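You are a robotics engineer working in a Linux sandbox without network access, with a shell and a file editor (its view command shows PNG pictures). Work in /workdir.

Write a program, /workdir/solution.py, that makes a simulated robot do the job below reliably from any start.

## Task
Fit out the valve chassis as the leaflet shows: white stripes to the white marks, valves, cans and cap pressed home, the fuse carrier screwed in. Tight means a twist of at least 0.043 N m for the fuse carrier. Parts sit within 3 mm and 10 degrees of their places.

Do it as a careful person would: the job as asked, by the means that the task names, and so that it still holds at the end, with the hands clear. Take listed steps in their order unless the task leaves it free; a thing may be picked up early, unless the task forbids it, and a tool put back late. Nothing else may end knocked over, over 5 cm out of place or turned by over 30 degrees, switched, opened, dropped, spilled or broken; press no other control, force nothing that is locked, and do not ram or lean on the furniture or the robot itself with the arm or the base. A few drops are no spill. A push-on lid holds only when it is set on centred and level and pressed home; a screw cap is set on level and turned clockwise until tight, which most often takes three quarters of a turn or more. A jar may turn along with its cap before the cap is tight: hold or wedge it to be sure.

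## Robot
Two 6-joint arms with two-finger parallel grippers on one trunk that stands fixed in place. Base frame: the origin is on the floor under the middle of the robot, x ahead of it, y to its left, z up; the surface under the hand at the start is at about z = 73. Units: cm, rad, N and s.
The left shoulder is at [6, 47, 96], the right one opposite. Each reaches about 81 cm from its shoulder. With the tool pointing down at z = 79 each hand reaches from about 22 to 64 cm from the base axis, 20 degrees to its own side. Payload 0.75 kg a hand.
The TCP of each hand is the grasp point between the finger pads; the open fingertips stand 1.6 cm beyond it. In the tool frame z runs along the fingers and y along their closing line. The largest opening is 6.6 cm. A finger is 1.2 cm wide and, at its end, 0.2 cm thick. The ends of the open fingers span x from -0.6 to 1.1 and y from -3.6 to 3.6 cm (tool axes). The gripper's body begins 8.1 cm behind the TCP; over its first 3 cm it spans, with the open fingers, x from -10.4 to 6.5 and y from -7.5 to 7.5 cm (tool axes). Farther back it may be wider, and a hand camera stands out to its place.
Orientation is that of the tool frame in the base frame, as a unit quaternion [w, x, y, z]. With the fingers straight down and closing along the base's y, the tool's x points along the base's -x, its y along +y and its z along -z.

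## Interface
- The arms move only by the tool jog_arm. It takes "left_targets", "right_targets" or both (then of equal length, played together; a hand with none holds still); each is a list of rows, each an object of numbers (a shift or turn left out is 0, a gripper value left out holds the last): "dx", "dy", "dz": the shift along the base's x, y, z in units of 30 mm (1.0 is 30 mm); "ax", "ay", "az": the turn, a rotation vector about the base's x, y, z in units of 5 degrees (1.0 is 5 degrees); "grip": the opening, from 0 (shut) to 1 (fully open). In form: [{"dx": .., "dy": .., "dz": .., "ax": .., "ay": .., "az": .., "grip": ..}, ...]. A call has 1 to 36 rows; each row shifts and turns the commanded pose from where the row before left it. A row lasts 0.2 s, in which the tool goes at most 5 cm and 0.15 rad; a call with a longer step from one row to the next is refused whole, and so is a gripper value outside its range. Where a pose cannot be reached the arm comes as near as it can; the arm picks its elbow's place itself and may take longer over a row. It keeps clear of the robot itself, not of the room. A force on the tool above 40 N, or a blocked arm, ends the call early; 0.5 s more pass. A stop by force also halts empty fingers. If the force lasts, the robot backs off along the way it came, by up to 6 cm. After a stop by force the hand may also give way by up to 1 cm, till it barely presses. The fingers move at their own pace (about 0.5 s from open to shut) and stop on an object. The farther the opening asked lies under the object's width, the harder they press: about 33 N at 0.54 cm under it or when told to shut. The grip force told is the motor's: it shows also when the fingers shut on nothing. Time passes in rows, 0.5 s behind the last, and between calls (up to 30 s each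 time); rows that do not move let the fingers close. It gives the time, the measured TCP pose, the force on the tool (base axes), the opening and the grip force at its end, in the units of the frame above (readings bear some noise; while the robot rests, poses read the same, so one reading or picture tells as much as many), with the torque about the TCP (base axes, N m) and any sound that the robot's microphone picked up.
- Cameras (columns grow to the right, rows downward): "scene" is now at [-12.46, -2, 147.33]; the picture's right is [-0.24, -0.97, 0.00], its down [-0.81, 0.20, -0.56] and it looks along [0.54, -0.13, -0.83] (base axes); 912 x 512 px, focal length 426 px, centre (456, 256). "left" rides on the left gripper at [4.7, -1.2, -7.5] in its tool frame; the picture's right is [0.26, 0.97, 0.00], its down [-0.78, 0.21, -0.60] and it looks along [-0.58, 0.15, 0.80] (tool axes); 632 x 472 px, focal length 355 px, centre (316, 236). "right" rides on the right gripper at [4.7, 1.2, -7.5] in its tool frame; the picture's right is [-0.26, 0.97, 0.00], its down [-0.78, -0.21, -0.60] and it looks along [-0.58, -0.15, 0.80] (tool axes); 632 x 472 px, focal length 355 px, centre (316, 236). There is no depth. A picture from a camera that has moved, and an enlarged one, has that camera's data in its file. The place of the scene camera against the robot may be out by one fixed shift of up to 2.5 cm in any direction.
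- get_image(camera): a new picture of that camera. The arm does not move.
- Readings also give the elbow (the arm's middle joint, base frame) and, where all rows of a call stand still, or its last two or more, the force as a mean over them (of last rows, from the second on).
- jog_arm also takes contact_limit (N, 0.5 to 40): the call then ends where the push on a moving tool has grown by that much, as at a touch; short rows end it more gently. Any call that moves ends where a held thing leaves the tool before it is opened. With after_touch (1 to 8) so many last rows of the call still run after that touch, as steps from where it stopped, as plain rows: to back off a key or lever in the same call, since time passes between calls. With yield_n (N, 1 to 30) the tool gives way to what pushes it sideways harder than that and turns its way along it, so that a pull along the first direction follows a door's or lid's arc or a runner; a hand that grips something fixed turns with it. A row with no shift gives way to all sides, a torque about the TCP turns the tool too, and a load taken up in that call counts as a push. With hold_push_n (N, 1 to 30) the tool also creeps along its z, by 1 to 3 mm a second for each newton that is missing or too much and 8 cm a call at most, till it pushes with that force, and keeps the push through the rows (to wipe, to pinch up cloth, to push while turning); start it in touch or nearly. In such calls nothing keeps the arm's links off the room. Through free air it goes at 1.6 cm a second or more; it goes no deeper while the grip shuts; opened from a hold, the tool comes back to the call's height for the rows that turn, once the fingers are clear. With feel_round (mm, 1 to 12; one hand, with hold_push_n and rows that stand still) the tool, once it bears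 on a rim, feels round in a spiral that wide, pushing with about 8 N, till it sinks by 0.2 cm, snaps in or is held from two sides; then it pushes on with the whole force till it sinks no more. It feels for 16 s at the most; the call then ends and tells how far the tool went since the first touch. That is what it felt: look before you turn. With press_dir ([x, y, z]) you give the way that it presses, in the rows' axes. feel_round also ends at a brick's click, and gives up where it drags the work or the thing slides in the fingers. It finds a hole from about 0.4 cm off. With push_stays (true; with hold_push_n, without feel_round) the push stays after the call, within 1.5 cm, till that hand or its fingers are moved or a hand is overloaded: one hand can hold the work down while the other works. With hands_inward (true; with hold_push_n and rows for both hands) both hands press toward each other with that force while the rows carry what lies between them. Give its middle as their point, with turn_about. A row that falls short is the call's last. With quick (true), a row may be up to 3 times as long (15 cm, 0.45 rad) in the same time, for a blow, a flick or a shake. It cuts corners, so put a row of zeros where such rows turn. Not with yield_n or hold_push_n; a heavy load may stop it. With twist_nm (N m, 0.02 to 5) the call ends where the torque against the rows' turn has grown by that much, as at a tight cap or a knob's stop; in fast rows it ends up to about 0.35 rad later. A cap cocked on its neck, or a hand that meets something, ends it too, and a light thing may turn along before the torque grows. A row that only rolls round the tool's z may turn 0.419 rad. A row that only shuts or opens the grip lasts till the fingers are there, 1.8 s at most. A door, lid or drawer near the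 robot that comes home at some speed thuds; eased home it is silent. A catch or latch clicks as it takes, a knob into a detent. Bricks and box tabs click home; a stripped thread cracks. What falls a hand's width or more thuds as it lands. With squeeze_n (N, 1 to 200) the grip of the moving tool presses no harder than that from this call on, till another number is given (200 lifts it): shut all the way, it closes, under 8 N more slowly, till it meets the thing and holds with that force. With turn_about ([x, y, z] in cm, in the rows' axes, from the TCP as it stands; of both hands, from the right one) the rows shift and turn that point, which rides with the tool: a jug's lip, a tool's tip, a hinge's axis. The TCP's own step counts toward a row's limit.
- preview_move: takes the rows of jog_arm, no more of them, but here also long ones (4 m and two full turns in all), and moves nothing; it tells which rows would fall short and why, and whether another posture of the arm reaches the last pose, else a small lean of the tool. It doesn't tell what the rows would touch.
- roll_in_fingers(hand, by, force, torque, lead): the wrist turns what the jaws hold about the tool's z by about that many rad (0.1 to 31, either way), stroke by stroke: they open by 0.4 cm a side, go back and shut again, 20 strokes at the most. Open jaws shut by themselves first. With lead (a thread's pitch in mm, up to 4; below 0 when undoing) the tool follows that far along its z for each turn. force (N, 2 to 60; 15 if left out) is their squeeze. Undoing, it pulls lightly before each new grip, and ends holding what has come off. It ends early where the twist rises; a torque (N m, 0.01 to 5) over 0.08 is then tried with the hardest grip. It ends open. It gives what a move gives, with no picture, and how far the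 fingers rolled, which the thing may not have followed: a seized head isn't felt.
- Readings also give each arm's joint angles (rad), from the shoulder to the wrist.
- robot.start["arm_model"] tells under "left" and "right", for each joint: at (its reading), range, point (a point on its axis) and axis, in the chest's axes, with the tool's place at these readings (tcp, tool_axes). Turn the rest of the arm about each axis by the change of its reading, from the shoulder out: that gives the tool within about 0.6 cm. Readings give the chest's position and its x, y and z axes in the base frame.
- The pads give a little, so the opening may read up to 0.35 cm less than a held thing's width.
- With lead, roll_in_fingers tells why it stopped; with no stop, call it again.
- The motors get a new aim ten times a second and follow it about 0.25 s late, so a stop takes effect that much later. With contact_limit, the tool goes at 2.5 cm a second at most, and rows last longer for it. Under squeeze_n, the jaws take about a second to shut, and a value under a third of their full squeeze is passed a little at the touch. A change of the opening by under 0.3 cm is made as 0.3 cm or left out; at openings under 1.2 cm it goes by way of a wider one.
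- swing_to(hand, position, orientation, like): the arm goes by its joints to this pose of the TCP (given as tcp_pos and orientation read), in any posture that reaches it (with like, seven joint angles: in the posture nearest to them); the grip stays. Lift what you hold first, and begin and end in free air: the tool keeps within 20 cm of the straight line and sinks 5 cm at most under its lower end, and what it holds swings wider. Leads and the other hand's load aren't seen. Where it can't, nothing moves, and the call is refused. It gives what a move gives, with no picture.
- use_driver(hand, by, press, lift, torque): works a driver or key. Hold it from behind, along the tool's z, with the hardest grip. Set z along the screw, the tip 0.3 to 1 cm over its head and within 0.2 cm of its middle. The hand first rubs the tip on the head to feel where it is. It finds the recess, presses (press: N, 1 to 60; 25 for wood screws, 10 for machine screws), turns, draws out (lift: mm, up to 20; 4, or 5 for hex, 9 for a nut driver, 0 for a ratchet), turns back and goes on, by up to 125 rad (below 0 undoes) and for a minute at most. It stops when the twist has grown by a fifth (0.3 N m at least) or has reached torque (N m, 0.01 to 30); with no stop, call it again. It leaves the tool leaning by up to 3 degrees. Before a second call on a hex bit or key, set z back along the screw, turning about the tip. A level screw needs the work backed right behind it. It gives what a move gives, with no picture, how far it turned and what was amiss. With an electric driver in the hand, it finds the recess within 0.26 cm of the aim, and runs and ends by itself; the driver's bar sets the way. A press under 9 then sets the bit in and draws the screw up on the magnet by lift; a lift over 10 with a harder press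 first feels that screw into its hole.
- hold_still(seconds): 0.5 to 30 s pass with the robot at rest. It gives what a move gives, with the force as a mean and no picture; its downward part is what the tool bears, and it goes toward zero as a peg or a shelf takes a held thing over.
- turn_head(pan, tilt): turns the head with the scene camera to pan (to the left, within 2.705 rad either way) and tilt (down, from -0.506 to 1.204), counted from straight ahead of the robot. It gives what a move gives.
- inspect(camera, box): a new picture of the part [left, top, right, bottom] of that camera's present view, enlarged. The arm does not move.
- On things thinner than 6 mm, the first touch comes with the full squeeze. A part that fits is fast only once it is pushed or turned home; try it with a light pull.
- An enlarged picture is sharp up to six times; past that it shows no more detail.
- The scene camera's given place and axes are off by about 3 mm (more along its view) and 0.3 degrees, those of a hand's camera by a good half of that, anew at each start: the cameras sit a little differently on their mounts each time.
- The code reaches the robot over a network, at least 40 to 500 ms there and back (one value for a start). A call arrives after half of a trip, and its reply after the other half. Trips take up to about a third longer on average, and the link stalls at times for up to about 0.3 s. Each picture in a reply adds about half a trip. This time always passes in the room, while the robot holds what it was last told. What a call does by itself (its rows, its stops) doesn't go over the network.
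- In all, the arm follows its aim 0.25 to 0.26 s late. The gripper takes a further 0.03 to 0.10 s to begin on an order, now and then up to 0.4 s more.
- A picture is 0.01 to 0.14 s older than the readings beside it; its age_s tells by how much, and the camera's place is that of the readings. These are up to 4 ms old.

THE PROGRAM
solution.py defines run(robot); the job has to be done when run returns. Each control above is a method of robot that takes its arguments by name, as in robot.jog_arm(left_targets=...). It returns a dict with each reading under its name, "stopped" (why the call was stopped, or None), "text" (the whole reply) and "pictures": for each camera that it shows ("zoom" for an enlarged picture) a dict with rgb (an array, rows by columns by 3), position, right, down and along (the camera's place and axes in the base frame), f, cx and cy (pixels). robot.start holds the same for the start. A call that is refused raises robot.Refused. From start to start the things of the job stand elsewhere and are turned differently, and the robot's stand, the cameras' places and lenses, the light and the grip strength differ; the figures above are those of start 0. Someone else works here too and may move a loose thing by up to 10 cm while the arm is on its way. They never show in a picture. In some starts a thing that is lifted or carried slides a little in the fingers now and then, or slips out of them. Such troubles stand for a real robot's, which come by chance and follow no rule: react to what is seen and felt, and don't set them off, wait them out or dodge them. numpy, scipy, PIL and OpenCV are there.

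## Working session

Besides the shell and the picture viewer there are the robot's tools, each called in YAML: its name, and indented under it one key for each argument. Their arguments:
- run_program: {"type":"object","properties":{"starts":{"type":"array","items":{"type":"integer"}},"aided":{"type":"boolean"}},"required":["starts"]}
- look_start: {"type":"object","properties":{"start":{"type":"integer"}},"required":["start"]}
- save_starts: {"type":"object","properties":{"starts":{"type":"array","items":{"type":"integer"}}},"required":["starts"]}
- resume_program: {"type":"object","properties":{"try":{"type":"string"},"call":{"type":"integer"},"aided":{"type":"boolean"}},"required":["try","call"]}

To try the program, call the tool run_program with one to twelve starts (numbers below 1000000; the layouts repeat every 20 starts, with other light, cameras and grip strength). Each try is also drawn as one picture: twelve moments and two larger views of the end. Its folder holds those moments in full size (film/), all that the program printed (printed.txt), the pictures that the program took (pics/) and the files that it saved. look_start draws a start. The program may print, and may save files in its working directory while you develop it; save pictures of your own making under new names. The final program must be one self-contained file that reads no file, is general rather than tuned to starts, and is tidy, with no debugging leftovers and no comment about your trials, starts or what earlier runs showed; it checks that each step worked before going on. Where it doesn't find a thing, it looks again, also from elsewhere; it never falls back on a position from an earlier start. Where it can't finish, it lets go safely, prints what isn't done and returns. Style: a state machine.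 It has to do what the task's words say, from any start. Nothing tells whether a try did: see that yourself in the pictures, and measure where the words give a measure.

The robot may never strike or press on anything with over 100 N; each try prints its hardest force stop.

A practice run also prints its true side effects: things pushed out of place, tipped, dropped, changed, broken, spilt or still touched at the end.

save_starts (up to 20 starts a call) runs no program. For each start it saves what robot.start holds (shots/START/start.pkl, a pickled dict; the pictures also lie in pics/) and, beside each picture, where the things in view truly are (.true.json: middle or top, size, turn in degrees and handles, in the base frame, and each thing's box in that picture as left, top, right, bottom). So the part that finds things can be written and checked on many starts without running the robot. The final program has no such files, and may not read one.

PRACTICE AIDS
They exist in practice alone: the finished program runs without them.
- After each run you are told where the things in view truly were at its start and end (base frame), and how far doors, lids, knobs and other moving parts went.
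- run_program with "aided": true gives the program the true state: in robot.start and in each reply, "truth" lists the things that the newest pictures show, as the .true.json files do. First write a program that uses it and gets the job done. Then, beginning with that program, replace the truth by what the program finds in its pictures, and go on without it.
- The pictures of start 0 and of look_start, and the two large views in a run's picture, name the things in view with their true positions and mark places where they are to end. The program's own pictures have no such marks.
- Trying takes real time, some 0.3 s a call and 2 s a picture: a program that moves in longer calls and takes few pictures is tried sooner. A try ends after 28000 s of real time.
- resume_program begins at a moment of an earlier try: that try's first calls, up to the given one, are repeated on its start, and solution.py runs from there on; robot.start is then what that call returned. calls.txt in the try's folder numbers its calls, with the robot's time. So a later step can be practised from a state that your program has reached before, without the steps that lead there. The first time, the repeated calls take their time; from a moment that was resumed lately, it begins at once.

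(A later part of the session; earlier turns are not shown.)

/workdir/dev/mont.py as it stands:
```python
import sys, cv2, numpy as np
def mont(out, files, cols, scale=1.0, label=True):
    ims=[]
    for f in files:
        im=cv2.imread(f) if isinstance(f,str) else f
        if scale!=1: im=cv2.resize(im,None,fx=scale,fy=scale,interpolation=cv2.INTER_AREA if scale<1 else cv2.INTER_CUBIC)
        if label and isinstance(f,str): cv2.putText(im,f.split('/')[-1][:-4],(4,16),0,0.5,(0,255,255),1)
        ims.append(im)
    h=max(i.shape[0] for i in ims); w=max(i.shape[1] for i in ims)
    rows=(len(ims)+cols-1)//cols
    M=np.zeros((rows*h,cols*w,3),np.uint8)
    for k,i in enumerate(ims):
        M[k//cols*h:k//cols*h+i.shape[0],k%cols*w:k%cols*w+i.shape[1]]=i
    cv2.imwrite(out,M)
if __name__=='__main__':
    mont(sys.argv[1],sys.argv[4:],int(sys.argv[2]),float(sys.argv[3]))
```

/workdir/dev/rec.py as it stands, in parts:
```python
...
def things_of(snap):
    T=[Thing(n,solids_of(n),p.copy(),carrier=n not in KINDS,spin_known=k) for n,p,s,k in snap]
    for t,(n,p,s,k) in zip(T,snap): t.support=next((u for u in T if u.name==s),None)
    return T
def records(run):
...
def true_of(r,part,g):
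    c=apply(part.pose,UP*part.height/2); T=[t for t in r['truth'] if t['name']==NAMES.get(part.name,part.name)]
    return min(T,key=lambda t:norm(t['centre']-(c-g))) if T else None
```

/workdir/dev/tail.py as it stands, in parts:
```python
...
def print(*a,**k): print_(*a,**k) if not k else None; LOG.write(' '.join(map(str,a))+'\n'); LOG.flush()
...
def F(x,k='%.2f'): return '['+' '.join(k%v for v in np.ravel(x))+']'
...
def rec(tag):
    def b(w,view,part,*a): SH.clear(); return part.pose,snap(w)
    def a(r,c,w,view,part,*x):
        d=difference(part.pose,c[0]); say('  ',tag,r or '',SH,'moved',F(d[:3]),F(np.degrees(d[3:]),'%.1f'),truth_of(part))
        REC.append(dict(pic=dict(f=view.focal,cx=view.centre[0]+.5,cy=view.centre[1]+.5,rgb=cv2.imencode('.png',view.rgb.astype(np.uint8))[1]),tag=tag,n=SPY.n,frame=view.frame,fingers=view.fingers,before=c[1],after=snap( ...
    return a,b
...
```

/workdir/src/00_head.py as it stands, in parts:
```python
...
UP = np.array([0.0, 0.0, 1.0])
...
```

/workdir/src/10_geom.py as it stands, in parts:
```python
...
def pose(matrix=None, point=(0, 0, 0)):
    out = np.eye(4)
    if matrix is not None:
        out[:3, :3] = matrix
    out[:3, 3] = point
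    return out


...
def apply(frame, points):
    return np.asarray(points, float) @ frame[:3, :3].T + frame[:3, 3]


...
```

```bash
cd /workdir; cat src/20_arm.py src/25_shapes.py src/30_plan.py; cat dev/rec.py dev/c4.py
```

```text
# ---------------------------------------------------------------- one arm

OPENING = 6.6
JOINTS = np.arange(6)
STIFFNESS = np.array([100.0, 330.0, 220.0, 12.0, 140.0, 12.0])  # N m per rad
LAG_BAND = np.array([[1, 20, 8, 1, 2, 1], [8, 42, 24, 10, 14, 8]]) / 1000  # least and most play of the joints


class Arm:
    """Moves the true tool pose, allowing for the joints' reading errors, sag and friction."""

    def __init__(self, robot, side):
        start = robot.start
        self.robot, self.side = robot, side
        self.sign = 1 if side == "left" else -1
        self.chain = Chain(start["arm_model"][side], pose(np.array(start["chest axes"]).T, start["chest position"]))
        self.offset = np.zeros(6)  # true minus read joint angles
        # Command minus angle at which each joint starts to move backward (first row) or forward.
        self.lag = np.array([[-2.0, -34.0, -15.0, -3.0, -4.0, -2.0], [2.0, -6.0, -2.0, 3.0, 3.0, 2.0]]) / 1000
        self.way = np.zeros(6, int)
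        self.snapped = False  # a snap was heard since this was last cleared
        self.take(start)
        self.command = self.q.copy()

    def take(self, reply):
        """Stores the readings of a reply."""
        self.reply = reply
        w, x, y, z = reply[self.side + "_orientation"]
        read = pose(Rotation.from_quat([x, y, z, w]).as_matrix(), reply[self.side + "_tcp_pos"])
        q = np.array(reply[self.side + "_joint angles"])[self.chain.used]
        frame, jacobian = self.chain.forward(q, True)
        weight = 1 / np.array([0.015, 0.015, 0.015, 0.001, 0.001, 0.001])
        system = np.vstack([jacobian * weight[:, None], np.eye(6) / 0.0004])
        self.q = q + np.linalg.lstsq(system, np.r_[difference(read, frame) * weight, np.zeros(6)], rcond=None)[0]
        force = reply.get(self.side + "_mean force", reply[self.side + "_force"])
        self.torques = jacobian.T @ np.r_[np.array(force) / 100, reply[self.side + "_torque"]]
        self.force = np.array(force, float)
        self.opening = reply[self.side + "_opening"]
        self.snapped |= any(line.startswith("heard") and "snap" in line for line in reply["text"].splitlines())

    @property
    def tool(self):
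        return self.chain.forward(self.q + self.offset)

    def solve(self, goal, q=None):
        """Joint readings at which the tool is truly at goal, or None."""
        q = self.chain.inverse(goal, (self.q if q is None else q) + self.offset)
        if q is None:
            return None
        q = q - self.offset
        return q if np.all((q > self.chain.range[:, 0] + 0.03) & (q < self.chain.range[:, 1] - 0.03)) else None

    def send(self, commands, opening=None, **options):
        """Plays joint commands as rows. False if the call was stopped."""
        rows, last = [], self.chain.forward(self.command)
        for command in commands:
            frame = self.chain.forward(command)
            step = difference(frame, last)
            pieces = max(1, math.ceil(norm(step[:3]) / 4.5), math.ceil(norm(step[3:]) / 0.14))
            values = np.r_[step[:3] / 3, np.degrees(step[3:]) / 5] / pieces
            rows += [dict(zip(("dx", "dy", "dz", "ax", "ay", "az"), values.tolist())) for _ in range(pieces)]
            last = frame
        if opening is not None:
            rows[0]["grip"] = float(np.clip(opening / OPENING, 0, 1))
        for first in range(0, len(rows), 36):
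            self.take(self.robot.jog_arm(**{self.side + "_targets": rows[first:first + 36]}, **options))
            if self.reply["stopped"]:
                self.reckon_command()
                return False
        self.command = np.array(commands[-1])
        return True

    def reckon_command(self):
        """After a stop, the command follows from where the joints are and from what they bear."""
        self.command = self.q + self.lag.mean(axis=0) - self.torques / STIFFNESS

    def line(self, q, goal, pace=2.5):
        """Joint angles along the straight line from q to the tool pose goal."""
        frame, path = self.chain.forward(q + self.offset), [q]
        step = difference(goal, frame)
        count = max(1, math.ceil(norm(step[:3]) / pace), math.ceil(norm(step[3:]) / 0.11))
        for k in range(1, count + 1):
            ahead = self.solve(moved(frame, step * k / count), path[-1])
            if ahead is None or np.abs(ahead - path[-1]).max() > 0.7:
                raise Trouble("a pose is out of the %s arm's reach" % self.side)
            path.append(ahead)
        return path[1:]

    def sweep(self, q, end):
        """Joint angles on the direct way from q to end."""
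        step = difference(self.chain.forward(end), self.chain.forward(q))
        count = max(1, math.ceil(norm(step[:3]) / 2.8), math.ceil(norm(step[3:]) / 0.11))
        return list(np.linspace(q, end, count + 1)[1:])

    def follow(self, path, opening=None, rest=True):
        """Drives the joints along a path. With rest, they end where they do not creep."""
        before, commands = self.q, []
        for q, ahead in zip([before] + path, path):
            self.way = np.where(np.abs(ahead - q) > 0.0007, ahead > q, self.way).astype(int)
            if not commands:
                commands.append(q + self.lag[self.way, JOINTS])
            commands.append(ahead + self.lag[self.way, JOINTS])
        commands += commands[-1:] * 2
        if rest:
            commands.append(path[-1] + self.lag.mean(axis=0))
        if not self.send(commands, opening):
            raise Trouble("the %s arm was stopped: %s" % (self.side, self.reply["stopped"]))
        if abs(self.force[2]) < 4:
            self.learn_lag(path[-1], np.abs(self.q - before) > 0.003, np.abs(ahead - q) > 0.0007)

    def move(self, goal, pace=2.5, opening=None, rest=True):
        self.follow(self.line(self.q, goal, pace), opening, rest)

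    def settle(self, goal, tolerance=0.07):
        """A short move, repeated until the tool is not beside goal."""
        for _ in range(4):
            self.move(goal, pace=0.6)
            error = difference(goal, self.tool)
            if norm(error[:2]) < tolerance and abs(error[2]) < 0.2:
                break

    def learn_lag(self, goal, slid, driven):
        """Corrects the lag of joints that were driven to the end and overshot or fell short."""
        miss = np.clip(goal - self.q, -0.012, 0.012)
        short = miss * (2 * self.way - 1) > 0.002
        self.lag[self.way, JOINTS] += 0.65 * miss * ((slid & driven) | short)
        other = self.lag[self.way, JOINTS] + np.where(self.way, -1, 1) * np.clip(self.lag[1] - self.lag[0], *LAG_BAND)
        self.lag[1 - self.way, JOINTS] = other

    def swing(self, goal):
        """A quick move through free air, which also makes the commanded pose known again."""
        q = self.joints_at(goal)
        frame = self.chain.forward(q)
        x, y, z, w = Rotation.from_matrix(frame[:3, :3]).as_quat().tolist()
        like = np.zeros(7)
        like[self.chain.used] = q
        self.take(self.robot.swing_to(hand=self.side, position=frame[:3, 3].tolist(), orientation=[w, x, y, z],
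                                      like=like.tolist()))
        self.command = q
        if self.reply["stopped"]:
            self.reckon_command()
            raise Trouble("the %s arm was stopped: %s" % (self.side, self.reply["stopped"]))

    def joints_at(self, goal):
        """Joint readings at goal, with the elbow up and the wrist bent down."""
        out = goal[:3, 3] - 20 * goal[:3, 2] - self.chain.shoulder
        towards, turn = math.atan2(out[1], out[0]), self.chain.axes[0, 2]
        q = self.solve(goal, np.array([turn * towards, 0.3, 1.4, 0.0, 1.0, turn * wrap(towards - heading_of(goal))]))
        if q is None or q[4] < 0.2:
            raise Trouble("a pose is out of the %s arm's reach" % self.side)
        return q

    def reaches(self, goal):
        try:
            self.joints_at(goal)
        except Trouble:
            return False
        return True

    def grip(self, opening, **options):
        """Sets the jaws and waits till they are there."""
        self.send([self.command], opening, **options)

    def roll(self, angle, still=0, **options):
        """Turns the last joint alone, clockwise as seen along the fingers. False if the call was stopped."""
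        shares = [*np.linspace(0, 1, math.ceil(abs(angle) / 0.135) + 1)[1:]] + [1.0] * still
        return self.send([self.command + np.eye(6)[5] * angle * share for share in shares], **options)

    def push(self, newtons):
        """Bears straight down on what the tool touches, without side load."""
        _, jacobian = self.chain.forward(self.q + self.offset, True)
        wanted = jacobian.T @ np.r_[UP * newtons / 100, np.zeros(3)]
        command = self.command - (wanted - self.torques) / STIFFNESS
        return self.send([(self.command + command) / 2] + [command] * 3)


# ---------------------------------------------------------------- the things of the job

COLOURS = {
    "table": (62, 84, 110), "plate": (134, 129, 105), "apron": (70, 76, 70), "iron": (44, 39, 33),
    "socket": (66, 46, 36), "hole": (30, 28, 26), "white": (205, 203, 198), "wood": (130, 92, 58),
    "wood side": (80, 54, 30), "red": (130, 45, 45), "green": (40, 92, 62), "black": (34, 34, 35),
    "brown": (88, 54, 38), "yellow": (135, 108, 46), "gold": (80, 60, 18), "glass": (66, 68, 70),
    "steel": (70, 70, 76), "lid": (118, 118, 114), "cap side": (140, 145, 146),
}

TABLE = 73.0
PLATE = 3.42  # the chassis plate above the table; the chassis frame lies in that plate
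RED_SOCKETS = [(-4.0, 9.8), (-4.0, 3.6), (-4.0, -2.6)]
SOCKETS = {"brown": (-4.0, -9.2), "black": (4.2, 9.8), "green": (4.2, 3.6), "yellow": (4.2, -2.6)}
HOLDER = (-0.2, -6.6)
BOARD = (9.5, 5.7, 0.79)  # half length, half width and thickness of a stand's board
BAND = (1.45, 3.39, 1.43)  # bottom, top and radius of a plug-in part's striped base


def lathe(colour, *profile, at=(0, 0)):
    """A convex solid of revolution from (z, radius) pairs."""
    angles = np.arange(32) * math.pi / 16
    return colour, np.array([(at[0] + r * math.cos(a), at[1] + r * math.sin(a), z) for z, r in profile for a in angles])


def block(colour, xs, ys, zs):
    return colour, np.array([(x, y, z) for x in xs for y in ys for z in zs], float)


def base(colour):
    return lathe(colour, (BAND[0], BAND[2]), (BAND[1], BAND[2]))


def bulb(radius, top, dome):
    arc = [(top - dome + dome * math.sin(a), radius * math.cos(a)) for a in np.linspace(0, 1.45, 6)]
    return lathe("glass", (BAND[1], min(radius + 0.05, 1.3)), (BAND[1] + 0.9, radius), *arc)


def chassis_solids():
    sides = (-7.75, 7.65), (-12.92, 12.92)
    solids = [block("apron", *sides, (-3.03, 0)), block("plate", *sides, (0,))]
    for colour, at in [("red", at) for at in RED_SOCKETS] + list(SOCKETS.items()):
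        solids += [lathe(colour, (0, 2.14), at=at),
                   block("white", (at[0] - 2.8, at[0] - 1.5), (at[1] - 0.17, at[1] + 0.17), (0,)),
                   lathe("socket", (0, 1.5), (1.45, 1.5), at=at),
                   lathe("hole", (1.45, 0.44), at=at)]
    return solids + [lathe("black", (0, 0.89), (1.8, 0.89), at=HOLDER),
                     block("iron", (3.62, 7.13), (-12.66, -8.42), (0, 3.95))]


def stand_solids(places):
    sides = (-BOARD[0], BOARD[0]), (-BOARD[1], BOARD[1])
    solids = [block("wood side", *sides, (0, BOARD[2])), block("wood", *sides, (BOARD[2],))]
    for name, x, y, _ in places:
        radius = KINDS[name].cup
        if radius:
            solids += [lathe("wood side", (BOARD[2], radius), (2.4, radius), at=(x, y)),
                       lathe("wood", (2.4, radius), at=(x, y))]
    return solids


@dataclass(frozen=True)
class Kind:
    """One sort of part. Its frame has the foot at the origin and the stripe, if any, towards -x."""
    side: str  # the arm that fits it
    solids: list
    width: float  # between the jaws
    grips: tuple  # heights of the TCP above the foot, the best first
    tilts: tuple = (25, 30, 35, 40)  # of the tool, in degrees
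    keyed: bool = True
    cup: float = 1.55  # outer radius of its cup on the stand
    seat: float = 0.11  # its foot above the plate when it is home
    entry: float = 1.35  # its way from the first touch to home
    hold: float = 30.0  # newtons of push that the grip passes on
    press_opening: float = 0.8  # of the fingertips when they press on its top
    press_below: float = 0.1  # how far under the top they then bear


KINDS = {
    "fuse carrier": Kind("right", [lathe("black", (1.55, 1.09), (2.9, 1.09))], 2.05, (3.0, 3.3), (12, 8),
                         keyed=False, cup=0.88, seat=0.62, entry=1.2),
    "capacitor": Kind("right", [base("yellow"), lathe("gold", (BAND[1], 1.42), (8.33, 1.42), (8.56, 1.31)),
                                lathe("yellow", (8.56, 1.31))], 2.74, (5.8, 6.6), press_opening=0.0, press_below=0.0),
    "green valve": Kind("left", [base("green"), bulb(1.485, 8.74, 1.23)], 2.75, (5.8, 6.6)),
    "black valve": Kind("left", [base("black"), bulb(1.61, 9.5, 1.2), lathe("lid", (9.5, 0.45), (10.47, 0.45))],
                        3.0, (5.8, 6.6), press_opening=1.4, press_below=1.1),
    "red valve": Kind("left", [base("red"), bulb(1.24, 7.12, 1.08)], 2.44, (5.4, 6.0)),
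    "brown valve": Kind("right", [base("brown"), bulb(1.25, 8.1, 1.08)], 2.44, (5.6, 6.3, 7.0)),
    "white cap": Kind("left", [lathe("cap side", (0, 0.9), (1.42, 0.9), (1.7, 0.72)), lathe("white", (1.7, 0.72))],
                      1.64, (2.2,), (15, 20, 25, 30), keyed=False, cup=0.0, seat=9.82, entry=0.8, hold=18.0,
                      press_opening=0.0, press_below=0.0),
    "can": Kind("right", [lathe("steel", (0, 1.7), (7.8, 1.7)), lathe("lid", (7.8, 1.7)), lathe("hole", (7.8, 0.57))],
                3.32, (6.0, 6.7, 7.4), keyed=False, cup=0.0, seat=0.0, entry=7.2, hold=15.0,
                press_opening=2.0, press_below=0.0),
}

# What stands on the two stands: name, and the foot's place in the stand's frame.
STANDS = {
    "left": [("red valve", -6.5, -3, 1), ("red valve", -3.3, 3, 1), ("red valve", 0, -3, 1),
             ("green valve", 3.3, 3, 1), ("black valve", 6.5, -3, 1)],
    "right": [("brown valve", -6.5, 3, 1), ("fuse carrier", 0, 3, 0.9), ("capacitor", 6.5, 3, 1),
              ("can", -6.7, -3, 0.8), ("can", 0, -3, 0.8), ("can", 6.7, -3, 0.8)],
}

# The leaflet's steps: what goes where on the chassis.
STEPS = ([("fuse carrier", HOLDER), ("capacitor", SOCKETS["yellow"]), ("green valve", SOCKETS["green"]),
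          ("black valve", SOCKETS["black"]), ("white cap", SOCKETS["black"])]
         + [("red valve", at) for at in RED_SOCKETS[::-1]] + [("can", at) for at in RED_SOCKETS]
         + [("brown valve", SOCKETS["brown"])])


@dataclass(eq=False)
class Thing:
    """Convex solids, listed from the bottom up, and the pose at which they are believed to be."""
    name: str
    solids: list
    pose: np.ndarray = field(default_factory=lambda: np.eye(4))
    carrier: bool = False  # other things stand on it or in front of it
    support: "Thing" = None  # the stand or chassis that it is on
    stand: "Thing" = None  # where it waits its turn, if not on the table
    slot: tuple = None  # its place on that stand, or on the table
    spin_known: bool = False

    @property
    def kind(self):
        return KINDS[self.name]

    @property
    def height(self):
        return max(points[:, 2].max() for _, points in self.solids)

    @property
    def small(self):
        return self.height < 3

    @property
    def place(self):
        return self.pose[:3, 3]


# ---------------------------------------------------------------- room for the gripper

STANDOFF = 8.0  # the hand looks at a part from this far before it takes it
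PICK_GAP, RELEASE_GAP = 1.5, 1.0  # by how much the jaws are wider than the part


def gripper_points(opening):
    """Points on the outside of the fingers, the body and the cameras, in the tool frame."""
    points = []
    for z in np.linspace(1.6, -7.4, 13):
        back = np.interp(-z, [-1.6, 4.6, 7.4], [-0.4, -3.1, -2.3])
        front = np.interp(-z, [-1.6, 4.0, 7.4], [1.0, 2.9, 2.0])
        thick = np.interp(-z, [-1.6, 3.0, 5.0], [0.25, 2.4, 2.7])
        for x in np.linspace(back, front, 4):
            points += [(x, side * (opening / 2 + y), z) for side in (-1, 1) for y in (0, thick / 2, thick)]
    points += [(x, y, -7.5) for x in (-3.2, 0, 2.2) for y in np.linspace(-7.5, 7.5, 13)]
    for x, z in ((3.0, -7.6), (4.0, -7.6), (5.5, -6.9), (6.5, -8.1), (-6, -8.8), (-8, -8.8), (-10.4, -8.8)):
        points += [(x, y, z) for y in np.linspace(-2.4, 2.4, 5)]
    return np.array(points)


def finger_hulls(opening):
    """Two convex solids, in the tool frame, that hold all that the fingers hide from the hand's camera."""
    sections = (-0.6, 0.5, 1.75), (1.2, 0.5, 1.75), (3.0, 5.0, -4.0), (-3.0, 7.0, -4.0), (2.5, 9.0, -7.0)
    half = np.array([(x, opening / 2 + y, z) for x, thick, z in sections for y in (-0.15, thick)])
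    return [half * [1, side, 1] for side in (-1, 1)]


def skin(part):
    """Points on the outside of a part, in its own frame."""
    radius = max(np.hypot(*points[:, :2].T).max() for _, points in part.solids)
    return lathe("", *[(z, radius) for z in np.linspace(0, part.height, 7)])[1][::4]


class Obstacles:
    """The things as boxes and cylinders, without the round ones that stand on the axis of spared."""

    def __init__(self, things, spared=None):
        frames, halves, radii = [], [], []
        for thing in things:
            for _, points in thing.solids:
                low, high = points.min(axis=0), points.max(axis=0)
                frame, half = thing.pose @ pose(point=(low + high) / 2), (high - low) / 2
                radius = half[0] if len(points) > 8 else 0.0
                on_axis = spared is not None and norm(apply(invert(spared), frame[:3, 3])[:2]) < 0.8
                if half[2] > 0 and not (radius and on_axis):
                    frames.append(invert(frame))
                    halves.append(half - [radius, radius, 0])
                    radii.append(radius)
        self.frames, self.halves, self.radii = np.array(frames), np.array(halves), np.array(radii)

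    def clearance(self, points, tools):
        """Least distance of points that ride with the tool, over the given poses of it."""
        least = math.inf
        for tool in tools:
            frames = self.frames @ tool
            out = np.abs(points @ frames[:, :3, :3].transpose(0, 2, 1) + frames[:, None, :3, 3]) - self.halves[:, None]
            side = np.hypot(np.maximum(out[..., 0], 0), np.maximum(out[..., 1], 0)) - self.radii[:, None]
            distance = np.hypot(np.maximum(side, 0), np.maximum(out[..., 2], 0))
            least = min(least, (distance + np.minimum(np.maximum(side, out[..., 2]), 0)).min())
        return float(least)


def spare_reach(arm, tool):
    """By how much the wrist stays inside the arm's stretched length, and inside the forearm's from the lowest elbow."""
    wrist = tool[:3, 3] - 20 * tool[:3, 2] - arm.chain.shoulder
    return min(60.6 - norm(wrist), 31.0 - math.hypot(max(0.0, norm(wrist[:2]) - 28.9), max(0.0, 6.5 - wrist[2])))


def bearing(arm, point):
    out = point - arm.chain.shoulder
    return math.atan2(out[1], out[0])


def within_reach(arm, tool, spare=0.3, about=None, lift=0.0):
    """The pose, if need be leaning about a point (the TCP) till it is in reach, and still is when raised by lift."""
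    pivot = pose(point=tool[:3, 3] if about is None else about)
    lean = pivot @ pose(rot(rot(UP * bearing(arm, tool[:3, 3])) @ [0, -0.01, 0])) @ invert(pivot)
    for _ in range(60):
        if min(spare_reach(arm, tool), spare_reach(arm, raised(tool, lift))) >= spare:
            break
        tool = lean @ tool
    return tool


def backed_off(tool, distance):
    return shifted(tool, -tool[:3, 2] * distance)


def raised(frame, height):
    return shifted(frame, UP * height)


def route(arm, goal, things, load=None, margin=1.5):
    """Joint angles on a way to goal that rises no higher than it must to clear the things."""
    room, start = Obstacles(things), arm.tool
    points = gripper_points(arm.opening)
    if load is not None:
        points = np.vstack([points, load])
    for level in np.arange(min(start[2, 3], goal[2, 3]), 112.0, 1.5):
        first, last = (within_reach(arm, raised(end, max(0.0, level - end[2, 3])), min(0.7, spare_reach(arm, end)))
                       for end in (start, goal))
        if room.clearance(points, [first, last]) < margin:
            continue
        rise = arm.line(arm.q, first)
        across = arm.sweep(rise[-1], arm.joints_at(last))
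        if room.clearance(points, [arm.chain.forward(q + arm.offset) for q in across]) >= margin:
            return rise + across + arm.line(across[-1], goal)
    raise Trouble("the %s arm finds no free way" % arm.side)


@dataclass
class Grasp:
    cost: float
    pick: np.ndarray  # poses of the tool
    place: np.ndarray


def pose_cost(arm, tools, opening, room, stretch_cost):
    """What speaks against the tool passing through these poses: little room, and a stretched arm."""
    spare = min(spare_reach(arm, tool) for tool in tools)
    if spare < 0.2:
        return math.inf
    tight = max(0.0, 1.1 - room.clearance(gripper_points(opening), tools))
    return 2 * tight + 6 * tight ** 2 + stretch_cost * max(0.0, 1.3 - spare) ** 2


def plan_grasp(arm, part, seat, things, heading=None):
    """The best way to take an upright part and set it on its seat. With heading, the hand picks from about there."""
    kind = part.kind
    others = [thing for thing in things if thing is not part]
    at_pick, at_seat = Obstacles(others, part.pose), Obstacles(others, seat)
    swings = np.radians(np.arange(-80, 81, 8))
    options = []
    for rank, grip in enumerate(kind.grips):
        for tilt, dislike in zip(np.radians(kind.tilts), np.linspace(0, 0.6, len(kind.tilts)) + 0.3 * rank):
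            def pick(towards):
                tool = tool_pose(part.place + UP * grip, towards, tilt)
                tools = [tool, backed_off(tool, 2.5), within_reach(arm, backed_off(tool, STANDOFF))]
                cost = pose_cost(arm, tools, kind.width + PICK_GAP, at_pick, 0.4)
                cost += 0.3 * wrap(towards - bearing(arm, part.place)) ** 2
                return cost + (0 if heading is None else 3 * wrap(towards - heading) ** 2), tool

            def place(swing):
                towards = bearing(arm, seat[:3, 3]) + swing
                tool = tool_pose(seat[:3, 3] + UP * grip, towards, tilt)
                cost = pose_cost(arm, [tool, raised(tool, kind.entry + 1)], kind.width + RELEASE_GAP, at_seat, 1.5)
                hidden = kind.keyed * max(0.0, abs(wrap(towards - yaw_of(seat))) - 0.95)
                return cost + 1.5 * swing ** 2 + 30 * hidden ** 2, tool

            places = [option for option in map(place, swings) if option[0] < 20]
            if kind.keyed and heading is None:
                turn = yaw_of(part.pose) - yaw_of(seat)
                pairs = [(pick(heading_of(option[1]) + turn), option) for option in places]
            else:
                picks = [pick(bearing(arm, part.place) + swing) for swing in swings * 1.25]
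                pairs = [(first, second) for first in picks for second in places]
            options += [Grasp(first[0] + second[0] + dislike, first[1], second[1]) for first, second in pairs]
    for grasp in sorted(options, key=lambda option: option.cost)[:40]:
        if grasp.cost < 12 and all(arm.reaches(tool) for tool in (grasp.pick, grasp.place)):
            return grasp
    raise Trouble("there is no room to take the %s to its place" % part.name)


# dev: rebuilds views and worlds from rec.pkl
exec(open('/workdir/dev/lib.py').read())
NAMES={'white cap':'white top cap','can':'screening can','capacitor':'plug-in capacitor'}
def solids_of(name):
    if name=='chassis': return chassis_solids()
    if name=='leaflet': return [block("white", (0, 0.3), (-21, 21), (0, 30))]
    if name.endswith('stand'): return stand_solids(STANDS[name.split()[0]])
    return KINDS[name].solids
def things_of(snap):
    T=[Thing(n,solids_of(n),p.copy(),carrier=n not in KINDS,spin_known=k) for n,p,s,k in snap]
    for t,(n,p,s,k) in zip(T,snap): t.support=next((u for u in T if u.name==s),None)
    return T
def records(run):
    R=pickle.load(open(f'/workdir/runs/{run}/rec.pkl','rb'))
    P=[]
    for f in sorted(glob.glob(f'/workdir/runs/{run}/pics/*.json')):
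        if f.endswith('true.json') or not ('left' in f.split('/')[-1] or 'right' in f.split('/')[-1]): continue
        P.append(f)
    P=sorted(P,key=lambda f:int(f.split('/')[-1].split('_')[0]))
    P=P[-len(R):] if 'pic' not in R[0] else None
    for k,r in enumerate(R):
        if P:
            j=json.load(open(P[k])); j['rgb']=cv2.imread(P[k][:-4]+'png')[...,::-1]; r['file']=P[k]
        else:
            j=dict(r['pic']); j['rgb']=cv2.imdecode(j['rgb'],1)
        r['view']=View(j,r['frame'],r['fingers'])
    return R
def true_of(r,part,g):
    c=apply(part.pose,UP*part.height/2); T=[t for t in r['truth'] if t['name']==NAMES.get(part.name,part.name)]
    return min(T,key=lambda t:norm(t['centre']-(c-g))) if T else None
exec(open('/workdir/dev/rec.py').read())
for run in sys.argv[1:]:
  for r in records(run):
    if r['tag']!='close': continue
    T=things_of(r['before']); part=T[r['part']]
    if part.kind.cup: continue
    w=World(None); w.things=T; w.chassis=T[0]; w.parts=[t for t in T if t.name in KINDS]
    SH=[]; fit0=globals().get('fit0',fit)
    def fit(*a,**k):
        x=fit0(*a,**k); SH.append(round(x[0],2)); return x
    try: w.look_closely(r['view'],part); ok=''
    except Trouble: ok='TROUBLE'
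    old=things_of(r['after'])[r['part']]
    print(run,r['n'],part.name,SH,ok,F(part.place-old.place),flush=True)
```

```bash
cd /workdir; cat > dev/v142.py <<'E'
exec(open('/workdir/dev/rec.py').read())
R=records('035_start142')
ims=[]
for r in R:
    if r['tag']!='held': continue
    T=things_of(r['after']); part=T[r['part']]
    if part.name!='black valve': continue
    t=true_of(r,part,np.zeros(3))
    print(r['n'],F(apply(part.pose,UP*part.height/2)),F(part.pose[:3,2]), {k:v for k,v in t.items() if k in('centre','turn','tilt','axes')} if t else None)
    ims.append(r)
import inspect as _i
print(_i.getsource(overlay) if 0 else '')
E
python3 dev/v142.py; cat dev/lib.py; cat dev/tail.py | head -120
```

```text
# dev: loads the src parts into one namespace
import glob, os, pickle, sys, json, time
for f in sorted(glob.glob('/workdir/src/[0-9]*.py')): exec(compile(open(f).read(),f,'exec'))
sys.path.insert(0,'/workdir/dev')
from mont import mont
np.set_printoptions(precision=2,suppress=True,linewidth=170)
D=math.radians
def lean_of(frame): return math.acos(min(1.0, frame[2, 2]))
def F(x,k='%.2f'): return '['+' '.join(k%v for v in np.ravel(x))+']'
def load(run):
    st,out=pickle.load(open(f'/workdir/runs/{run}/log.pkl','rb'))
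    for e in out: e['pic']['rgb']=cv2.imdecode(e['pic']['rgb'],1)
    return st,out
def overlay(view,group,things,held=None,up=1,crop=False):
    im=cv2.resize(view.rgb[...,::-1].astype(np.uint8),None,fx=up,fy=up,interpolation=cv2.INTER_CUBIC)
    e=view.outline(group,things,held); uv=view.project(apply(group[0].pose,e.points))
    if len(uv):
        gap,ok=nearest_edges(view,uv,e,2)
        for u,g,o in zip(uv,gap,ok): cv2.circle(im,tuple((((u+.5)*up-.5)*8).astype(int).tolist()),7,(0,255,0) if o and abs(g)<1 else (255,0,255),-1,cv2.LINE_AA,3)
    for f in view.fingers:
        h=view.hull(f)
        if h is not None: cv2.polylines(im,[(view.pixels(h)*up).astype(np.int32)],True,(255,255,0),1)
    if crop and len(uv):
        a=np.maximum(0,(uv.min(0)-10)*up).astype(int); b=((uv.max(0)+10)*up).astype(int); im=im[a[1]:b[1],a[0]:b[0]]
    return im


# ======== dev tail
import pickle, time, traceback
LOG=open('log.txt','a'); REC=[]
def say(*a): print(*a,file=LOG,flush=True)
print_=print
def print(*a,**k): print_(*a,**k) if not k else None; LOG.write(' '.join(map(str,a))+'\n'); LOG.flush()
say=lambda *a:(LOG.write(' '.join(map(str,a))+'\n'),LOG.flush())
def F(x,k='%.2f'): return '['+' '.join(k%v for v in np.ravel(x))+']'
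def lean_of(frame): return math.acos(min(1.0, frame[2, 2]))
NAMES={'white cap':'white top cap','can':'screening can','capacitor':'plug-in capacitor'}
TRUTH=[]; LAST={}
def watch(s,r,k):
    if 'truth' in r and k in('get_image','inspect'):
        TRUTH.append((s.n,s.t,r['truth']))
        for t in r['truth']:
            if t['name'] in('valve stand','small valve stand','valve chassis','white top cap','leaflet','scrap tray'):
                o=LAST.get(t['name']); LAST[t['name']]=t
                if o and norm(np.subtract(o['centre'],t['centre']))>.55 and t['centre'][2]<(80 if t['name']!='leaflet' else 99): say('    MOVED',t['name'],o['centre'],o['yaw'],'->',t['centre'],t['yaw'])
class Spy:
    def __init__(s,r): s._r=r; s.start=r.start; s.Refused=r.Refused; s.n=0; s.truth=None; s.t=0
    def __getattr__(s,k):
        def f(**kw):
            r=getattr(s._r,k)(**kw); s.n+=1; s.truth=r.get('truth',s.truth); s.t=r.get('time_s',s.t)
            watch(s,r,k)
            h=[l for l in r['text'].splitlines() if l.startswith('heard')]
            if r.get('stopped') or h: say('    !',s.n,k,r.get('stopped') or '',*h)
            return r
        return f
def truth_of(part):
    if not SPY.truth: return ''
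    ch=[t for t in SPY.truth if t['name']=='valve chassis']; cc=np.array(ch[0]['centre'])-[0,0,.28] if ch else np.array([52.3,-3,76.42])
    c=apply(part.pose,UP*part.height/2); T=[t for t in SPY.truth if t['name']==NAMES.get(part.name,part.name)]
    if not T: return ''
    t=min(T,key=lambda t:norm(t['centre']-c)); g=JOB.world.chassis.place-cc
    return 'est-true %s yaw %.0f tilt %.1f/%s'%(F(c-g-t['centre']),math.degrees(wrap(yaw_of(part.pose)-math.radians(t['yaw']+90)))*part.kind.keyed,math.degrees(lean_of(part.pose)),t['tilt'])
def hook(cls,name,after=None,before=None):
    f=getattr(cls,name) if cls else globals()[name]
    def g(*a,**k):
        c=before(*a,**k) if before else None
        try: r=f(*a,**k)
        except Trouble: 
            if after and name.startswith('look'): after('TROUBLE',c,*a,**k)
            raise
        if after: after(r,c,*a,**k)
        return r
    g.__name__=name
    setattr(cls,name,g) if cls else globals().__setitem__(name,g)
def st(name):
    def b(j):
        a=j.arm; say('%s %s #%d t=%.0f'%(name,j.part.name if j.part else '',SPY.n,SPY.t),*((F(a.tool[:3,3]),'F',F(a.force,'%.0f'),'op',a.opening) if a else ()))
    hook(Job,name,before=b)
for n in 'survey calibrate approach take align insert push_home press_top screw withdraw recover review stand_up revisit give_up seek finish put_back'.split():
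    if hasattr(Job,n): st(n)
SH=[]
hook(None,'fit',lambda r,c,*a,**k:SH.append(round(r[0],2)))
def snap(w): return [(t.name,t.pose,t.support and t.support.name,t.spin_known) for t in w.things]
def rec(tag):
    def b(w,view,part,*a): SH.clear(); return part.pose,snap(w)
    def a(r,c,w,view,part,*x):
        d=difference(part.pose,c[0]); say('  ',tag,r or '',SH,'moved',F(d[:3]),F(np.degrees(d[3:]),'%.1f'),truth_of(part))
        REC.append(dict(pic=dict(f=view.focal,cx=view.centre[0]+.5,cy=view.centre[1]+.5,rgb=cv2.imencode('.png',view.rgb.astype(np.uint8))[1]),tag=tag,n=SPY.n,frame=view.frame,fingers=view.fingers,before=c[1],after=snap(w),part=w.things.index(part),args=x,truth=SPY.truth))
    return a,b
hook(World,'look_closely',*rec('close')); hook(World,'look_at_held',*rec('held'))
def ch_a(r,c,w,view,seat,*a):
    d=difference(w.chassis.pose@invert(c)@seat,seat); say('   chassis',r or '',SH,F(d[:3]),'%.1f'%math.degrees(d[5]),truth_of(JOB.part))
hook(World,'look_at_chassis',ch_a,lambda w,*a:(SH.clear(),w.chassis.pose)[1])
hook(None,'calibrate',lambda r,c,*a:CAL.append(r)); CAL=[]
hook(Arm,'roll',lambda r,c,a,x,**k:say('   roll %.2f'%x,F(a.tool[:3,3]),F(a.force,'%.0f'),'%.2f'%a.torques[5]))
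hook(World,'shows_at',lambda r,c,w,p,f:say('   shows',p.name,F(f[:3,3]),'%.2f'%r))
hook(World,'find',lambda r,c,w,v,g,*a:say('   find',g[0].name,'%.2f'%r,F(g[0].place),'%.0f'%math.degrees(yaw_of(g[0].pose))))
def deg(t): return 'h%.0f t%.0f'%(math.degrees(heading_of(t)),math.degrees(math.acos(-t[2,2])))
hook(None,'plan_grasp',lambda r,c,arm,part,*a:say('   plan %.2f grip %.1f'%(r.cost,r.pick[2,3]-part.place[2]),deg(r.pick),deg(r.place)))
hook(Arm,'settle',lambda r,c,a,g,*x:say('   settle',SPY.n-c,F(difference(a.tool,g)[:3]),F(a.force,'%.0f')),lambda *a:SPY.n)
hook(Job,'lower',lambda r,c,j,g,*x:say('   lower',SPY.n-c,F(difference(j.arm.tool,g)[:3]),F(j.arm.force,'%.0f')),lambda *a:SPY.n)
hook(Job,'bear_down',lambda r,c,j,*x:say('   bear',SPY.n-c[0],F(j.arm.tool[:3,3]-c[1]),F(j.arm.force,'%.0f'),j.arm.snapped),lambda j,*a:(SPY.n,j.arm.tool[:3,3]))
hook(Job,'let_go',lambda r,c,j,*a:say('   let_go',F(j.arm.tool[:3,3]-c[1]),'F was',F(c[0],'%.0f'),truth_of(j.part)),lambda j,*a:(j.arm.force,j.arm.tool[:3,3]))
def run(robot):
    global SPY,JOB
    SPY=Spy(robot); JOB=Job(SPY)
    try: JOB.run()
    finally:
        for s,e in JOB.eyes.items(): say(s,len(e.sightings),F(np.degrees(e.arm.offset)),F(e.error[:3]),F(e.arm.lag*1e3,'%.0f'))
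        say('cal',F(CAL,'%.1f')); pickle.dump(TRUTH,open('truth.pkl','wb'))
        say('END',len(JOB.steps),'left; chassis',F(JOB.world.chassis.place),'calls',SPY.n,'t',SPY.t,'cpu %.0f'%time.process_time())
        pickle.dump(REC,open('rec.pkl','wb'))Traceback (most recent call last):
  File "/workdir/dev/v142.py", line 8, in <module>
    t=true_of(r,part,np.zeros(3))
  File "<string>", line 29, in true_of
TypeError: 'NoneType' object is not iterable
```

```bash
cd /workdir/runs/035_start142/pics; python3 -c "
import cv2,numpy as np
n=['208','219','221','229','231','233','241','250','258']
I=[cv2.imread(k+'_left.png') for k in n]
for i,k in zip(I,n): cv2.putText(i,k,(10,30),0,1,(0,255,255),2)
cv2.imwrite('/tmp/m.png',np.vstack([np.hstack(I[i:i+3]) for i in (0,3,6)]))"
```

```text
(no output)
```

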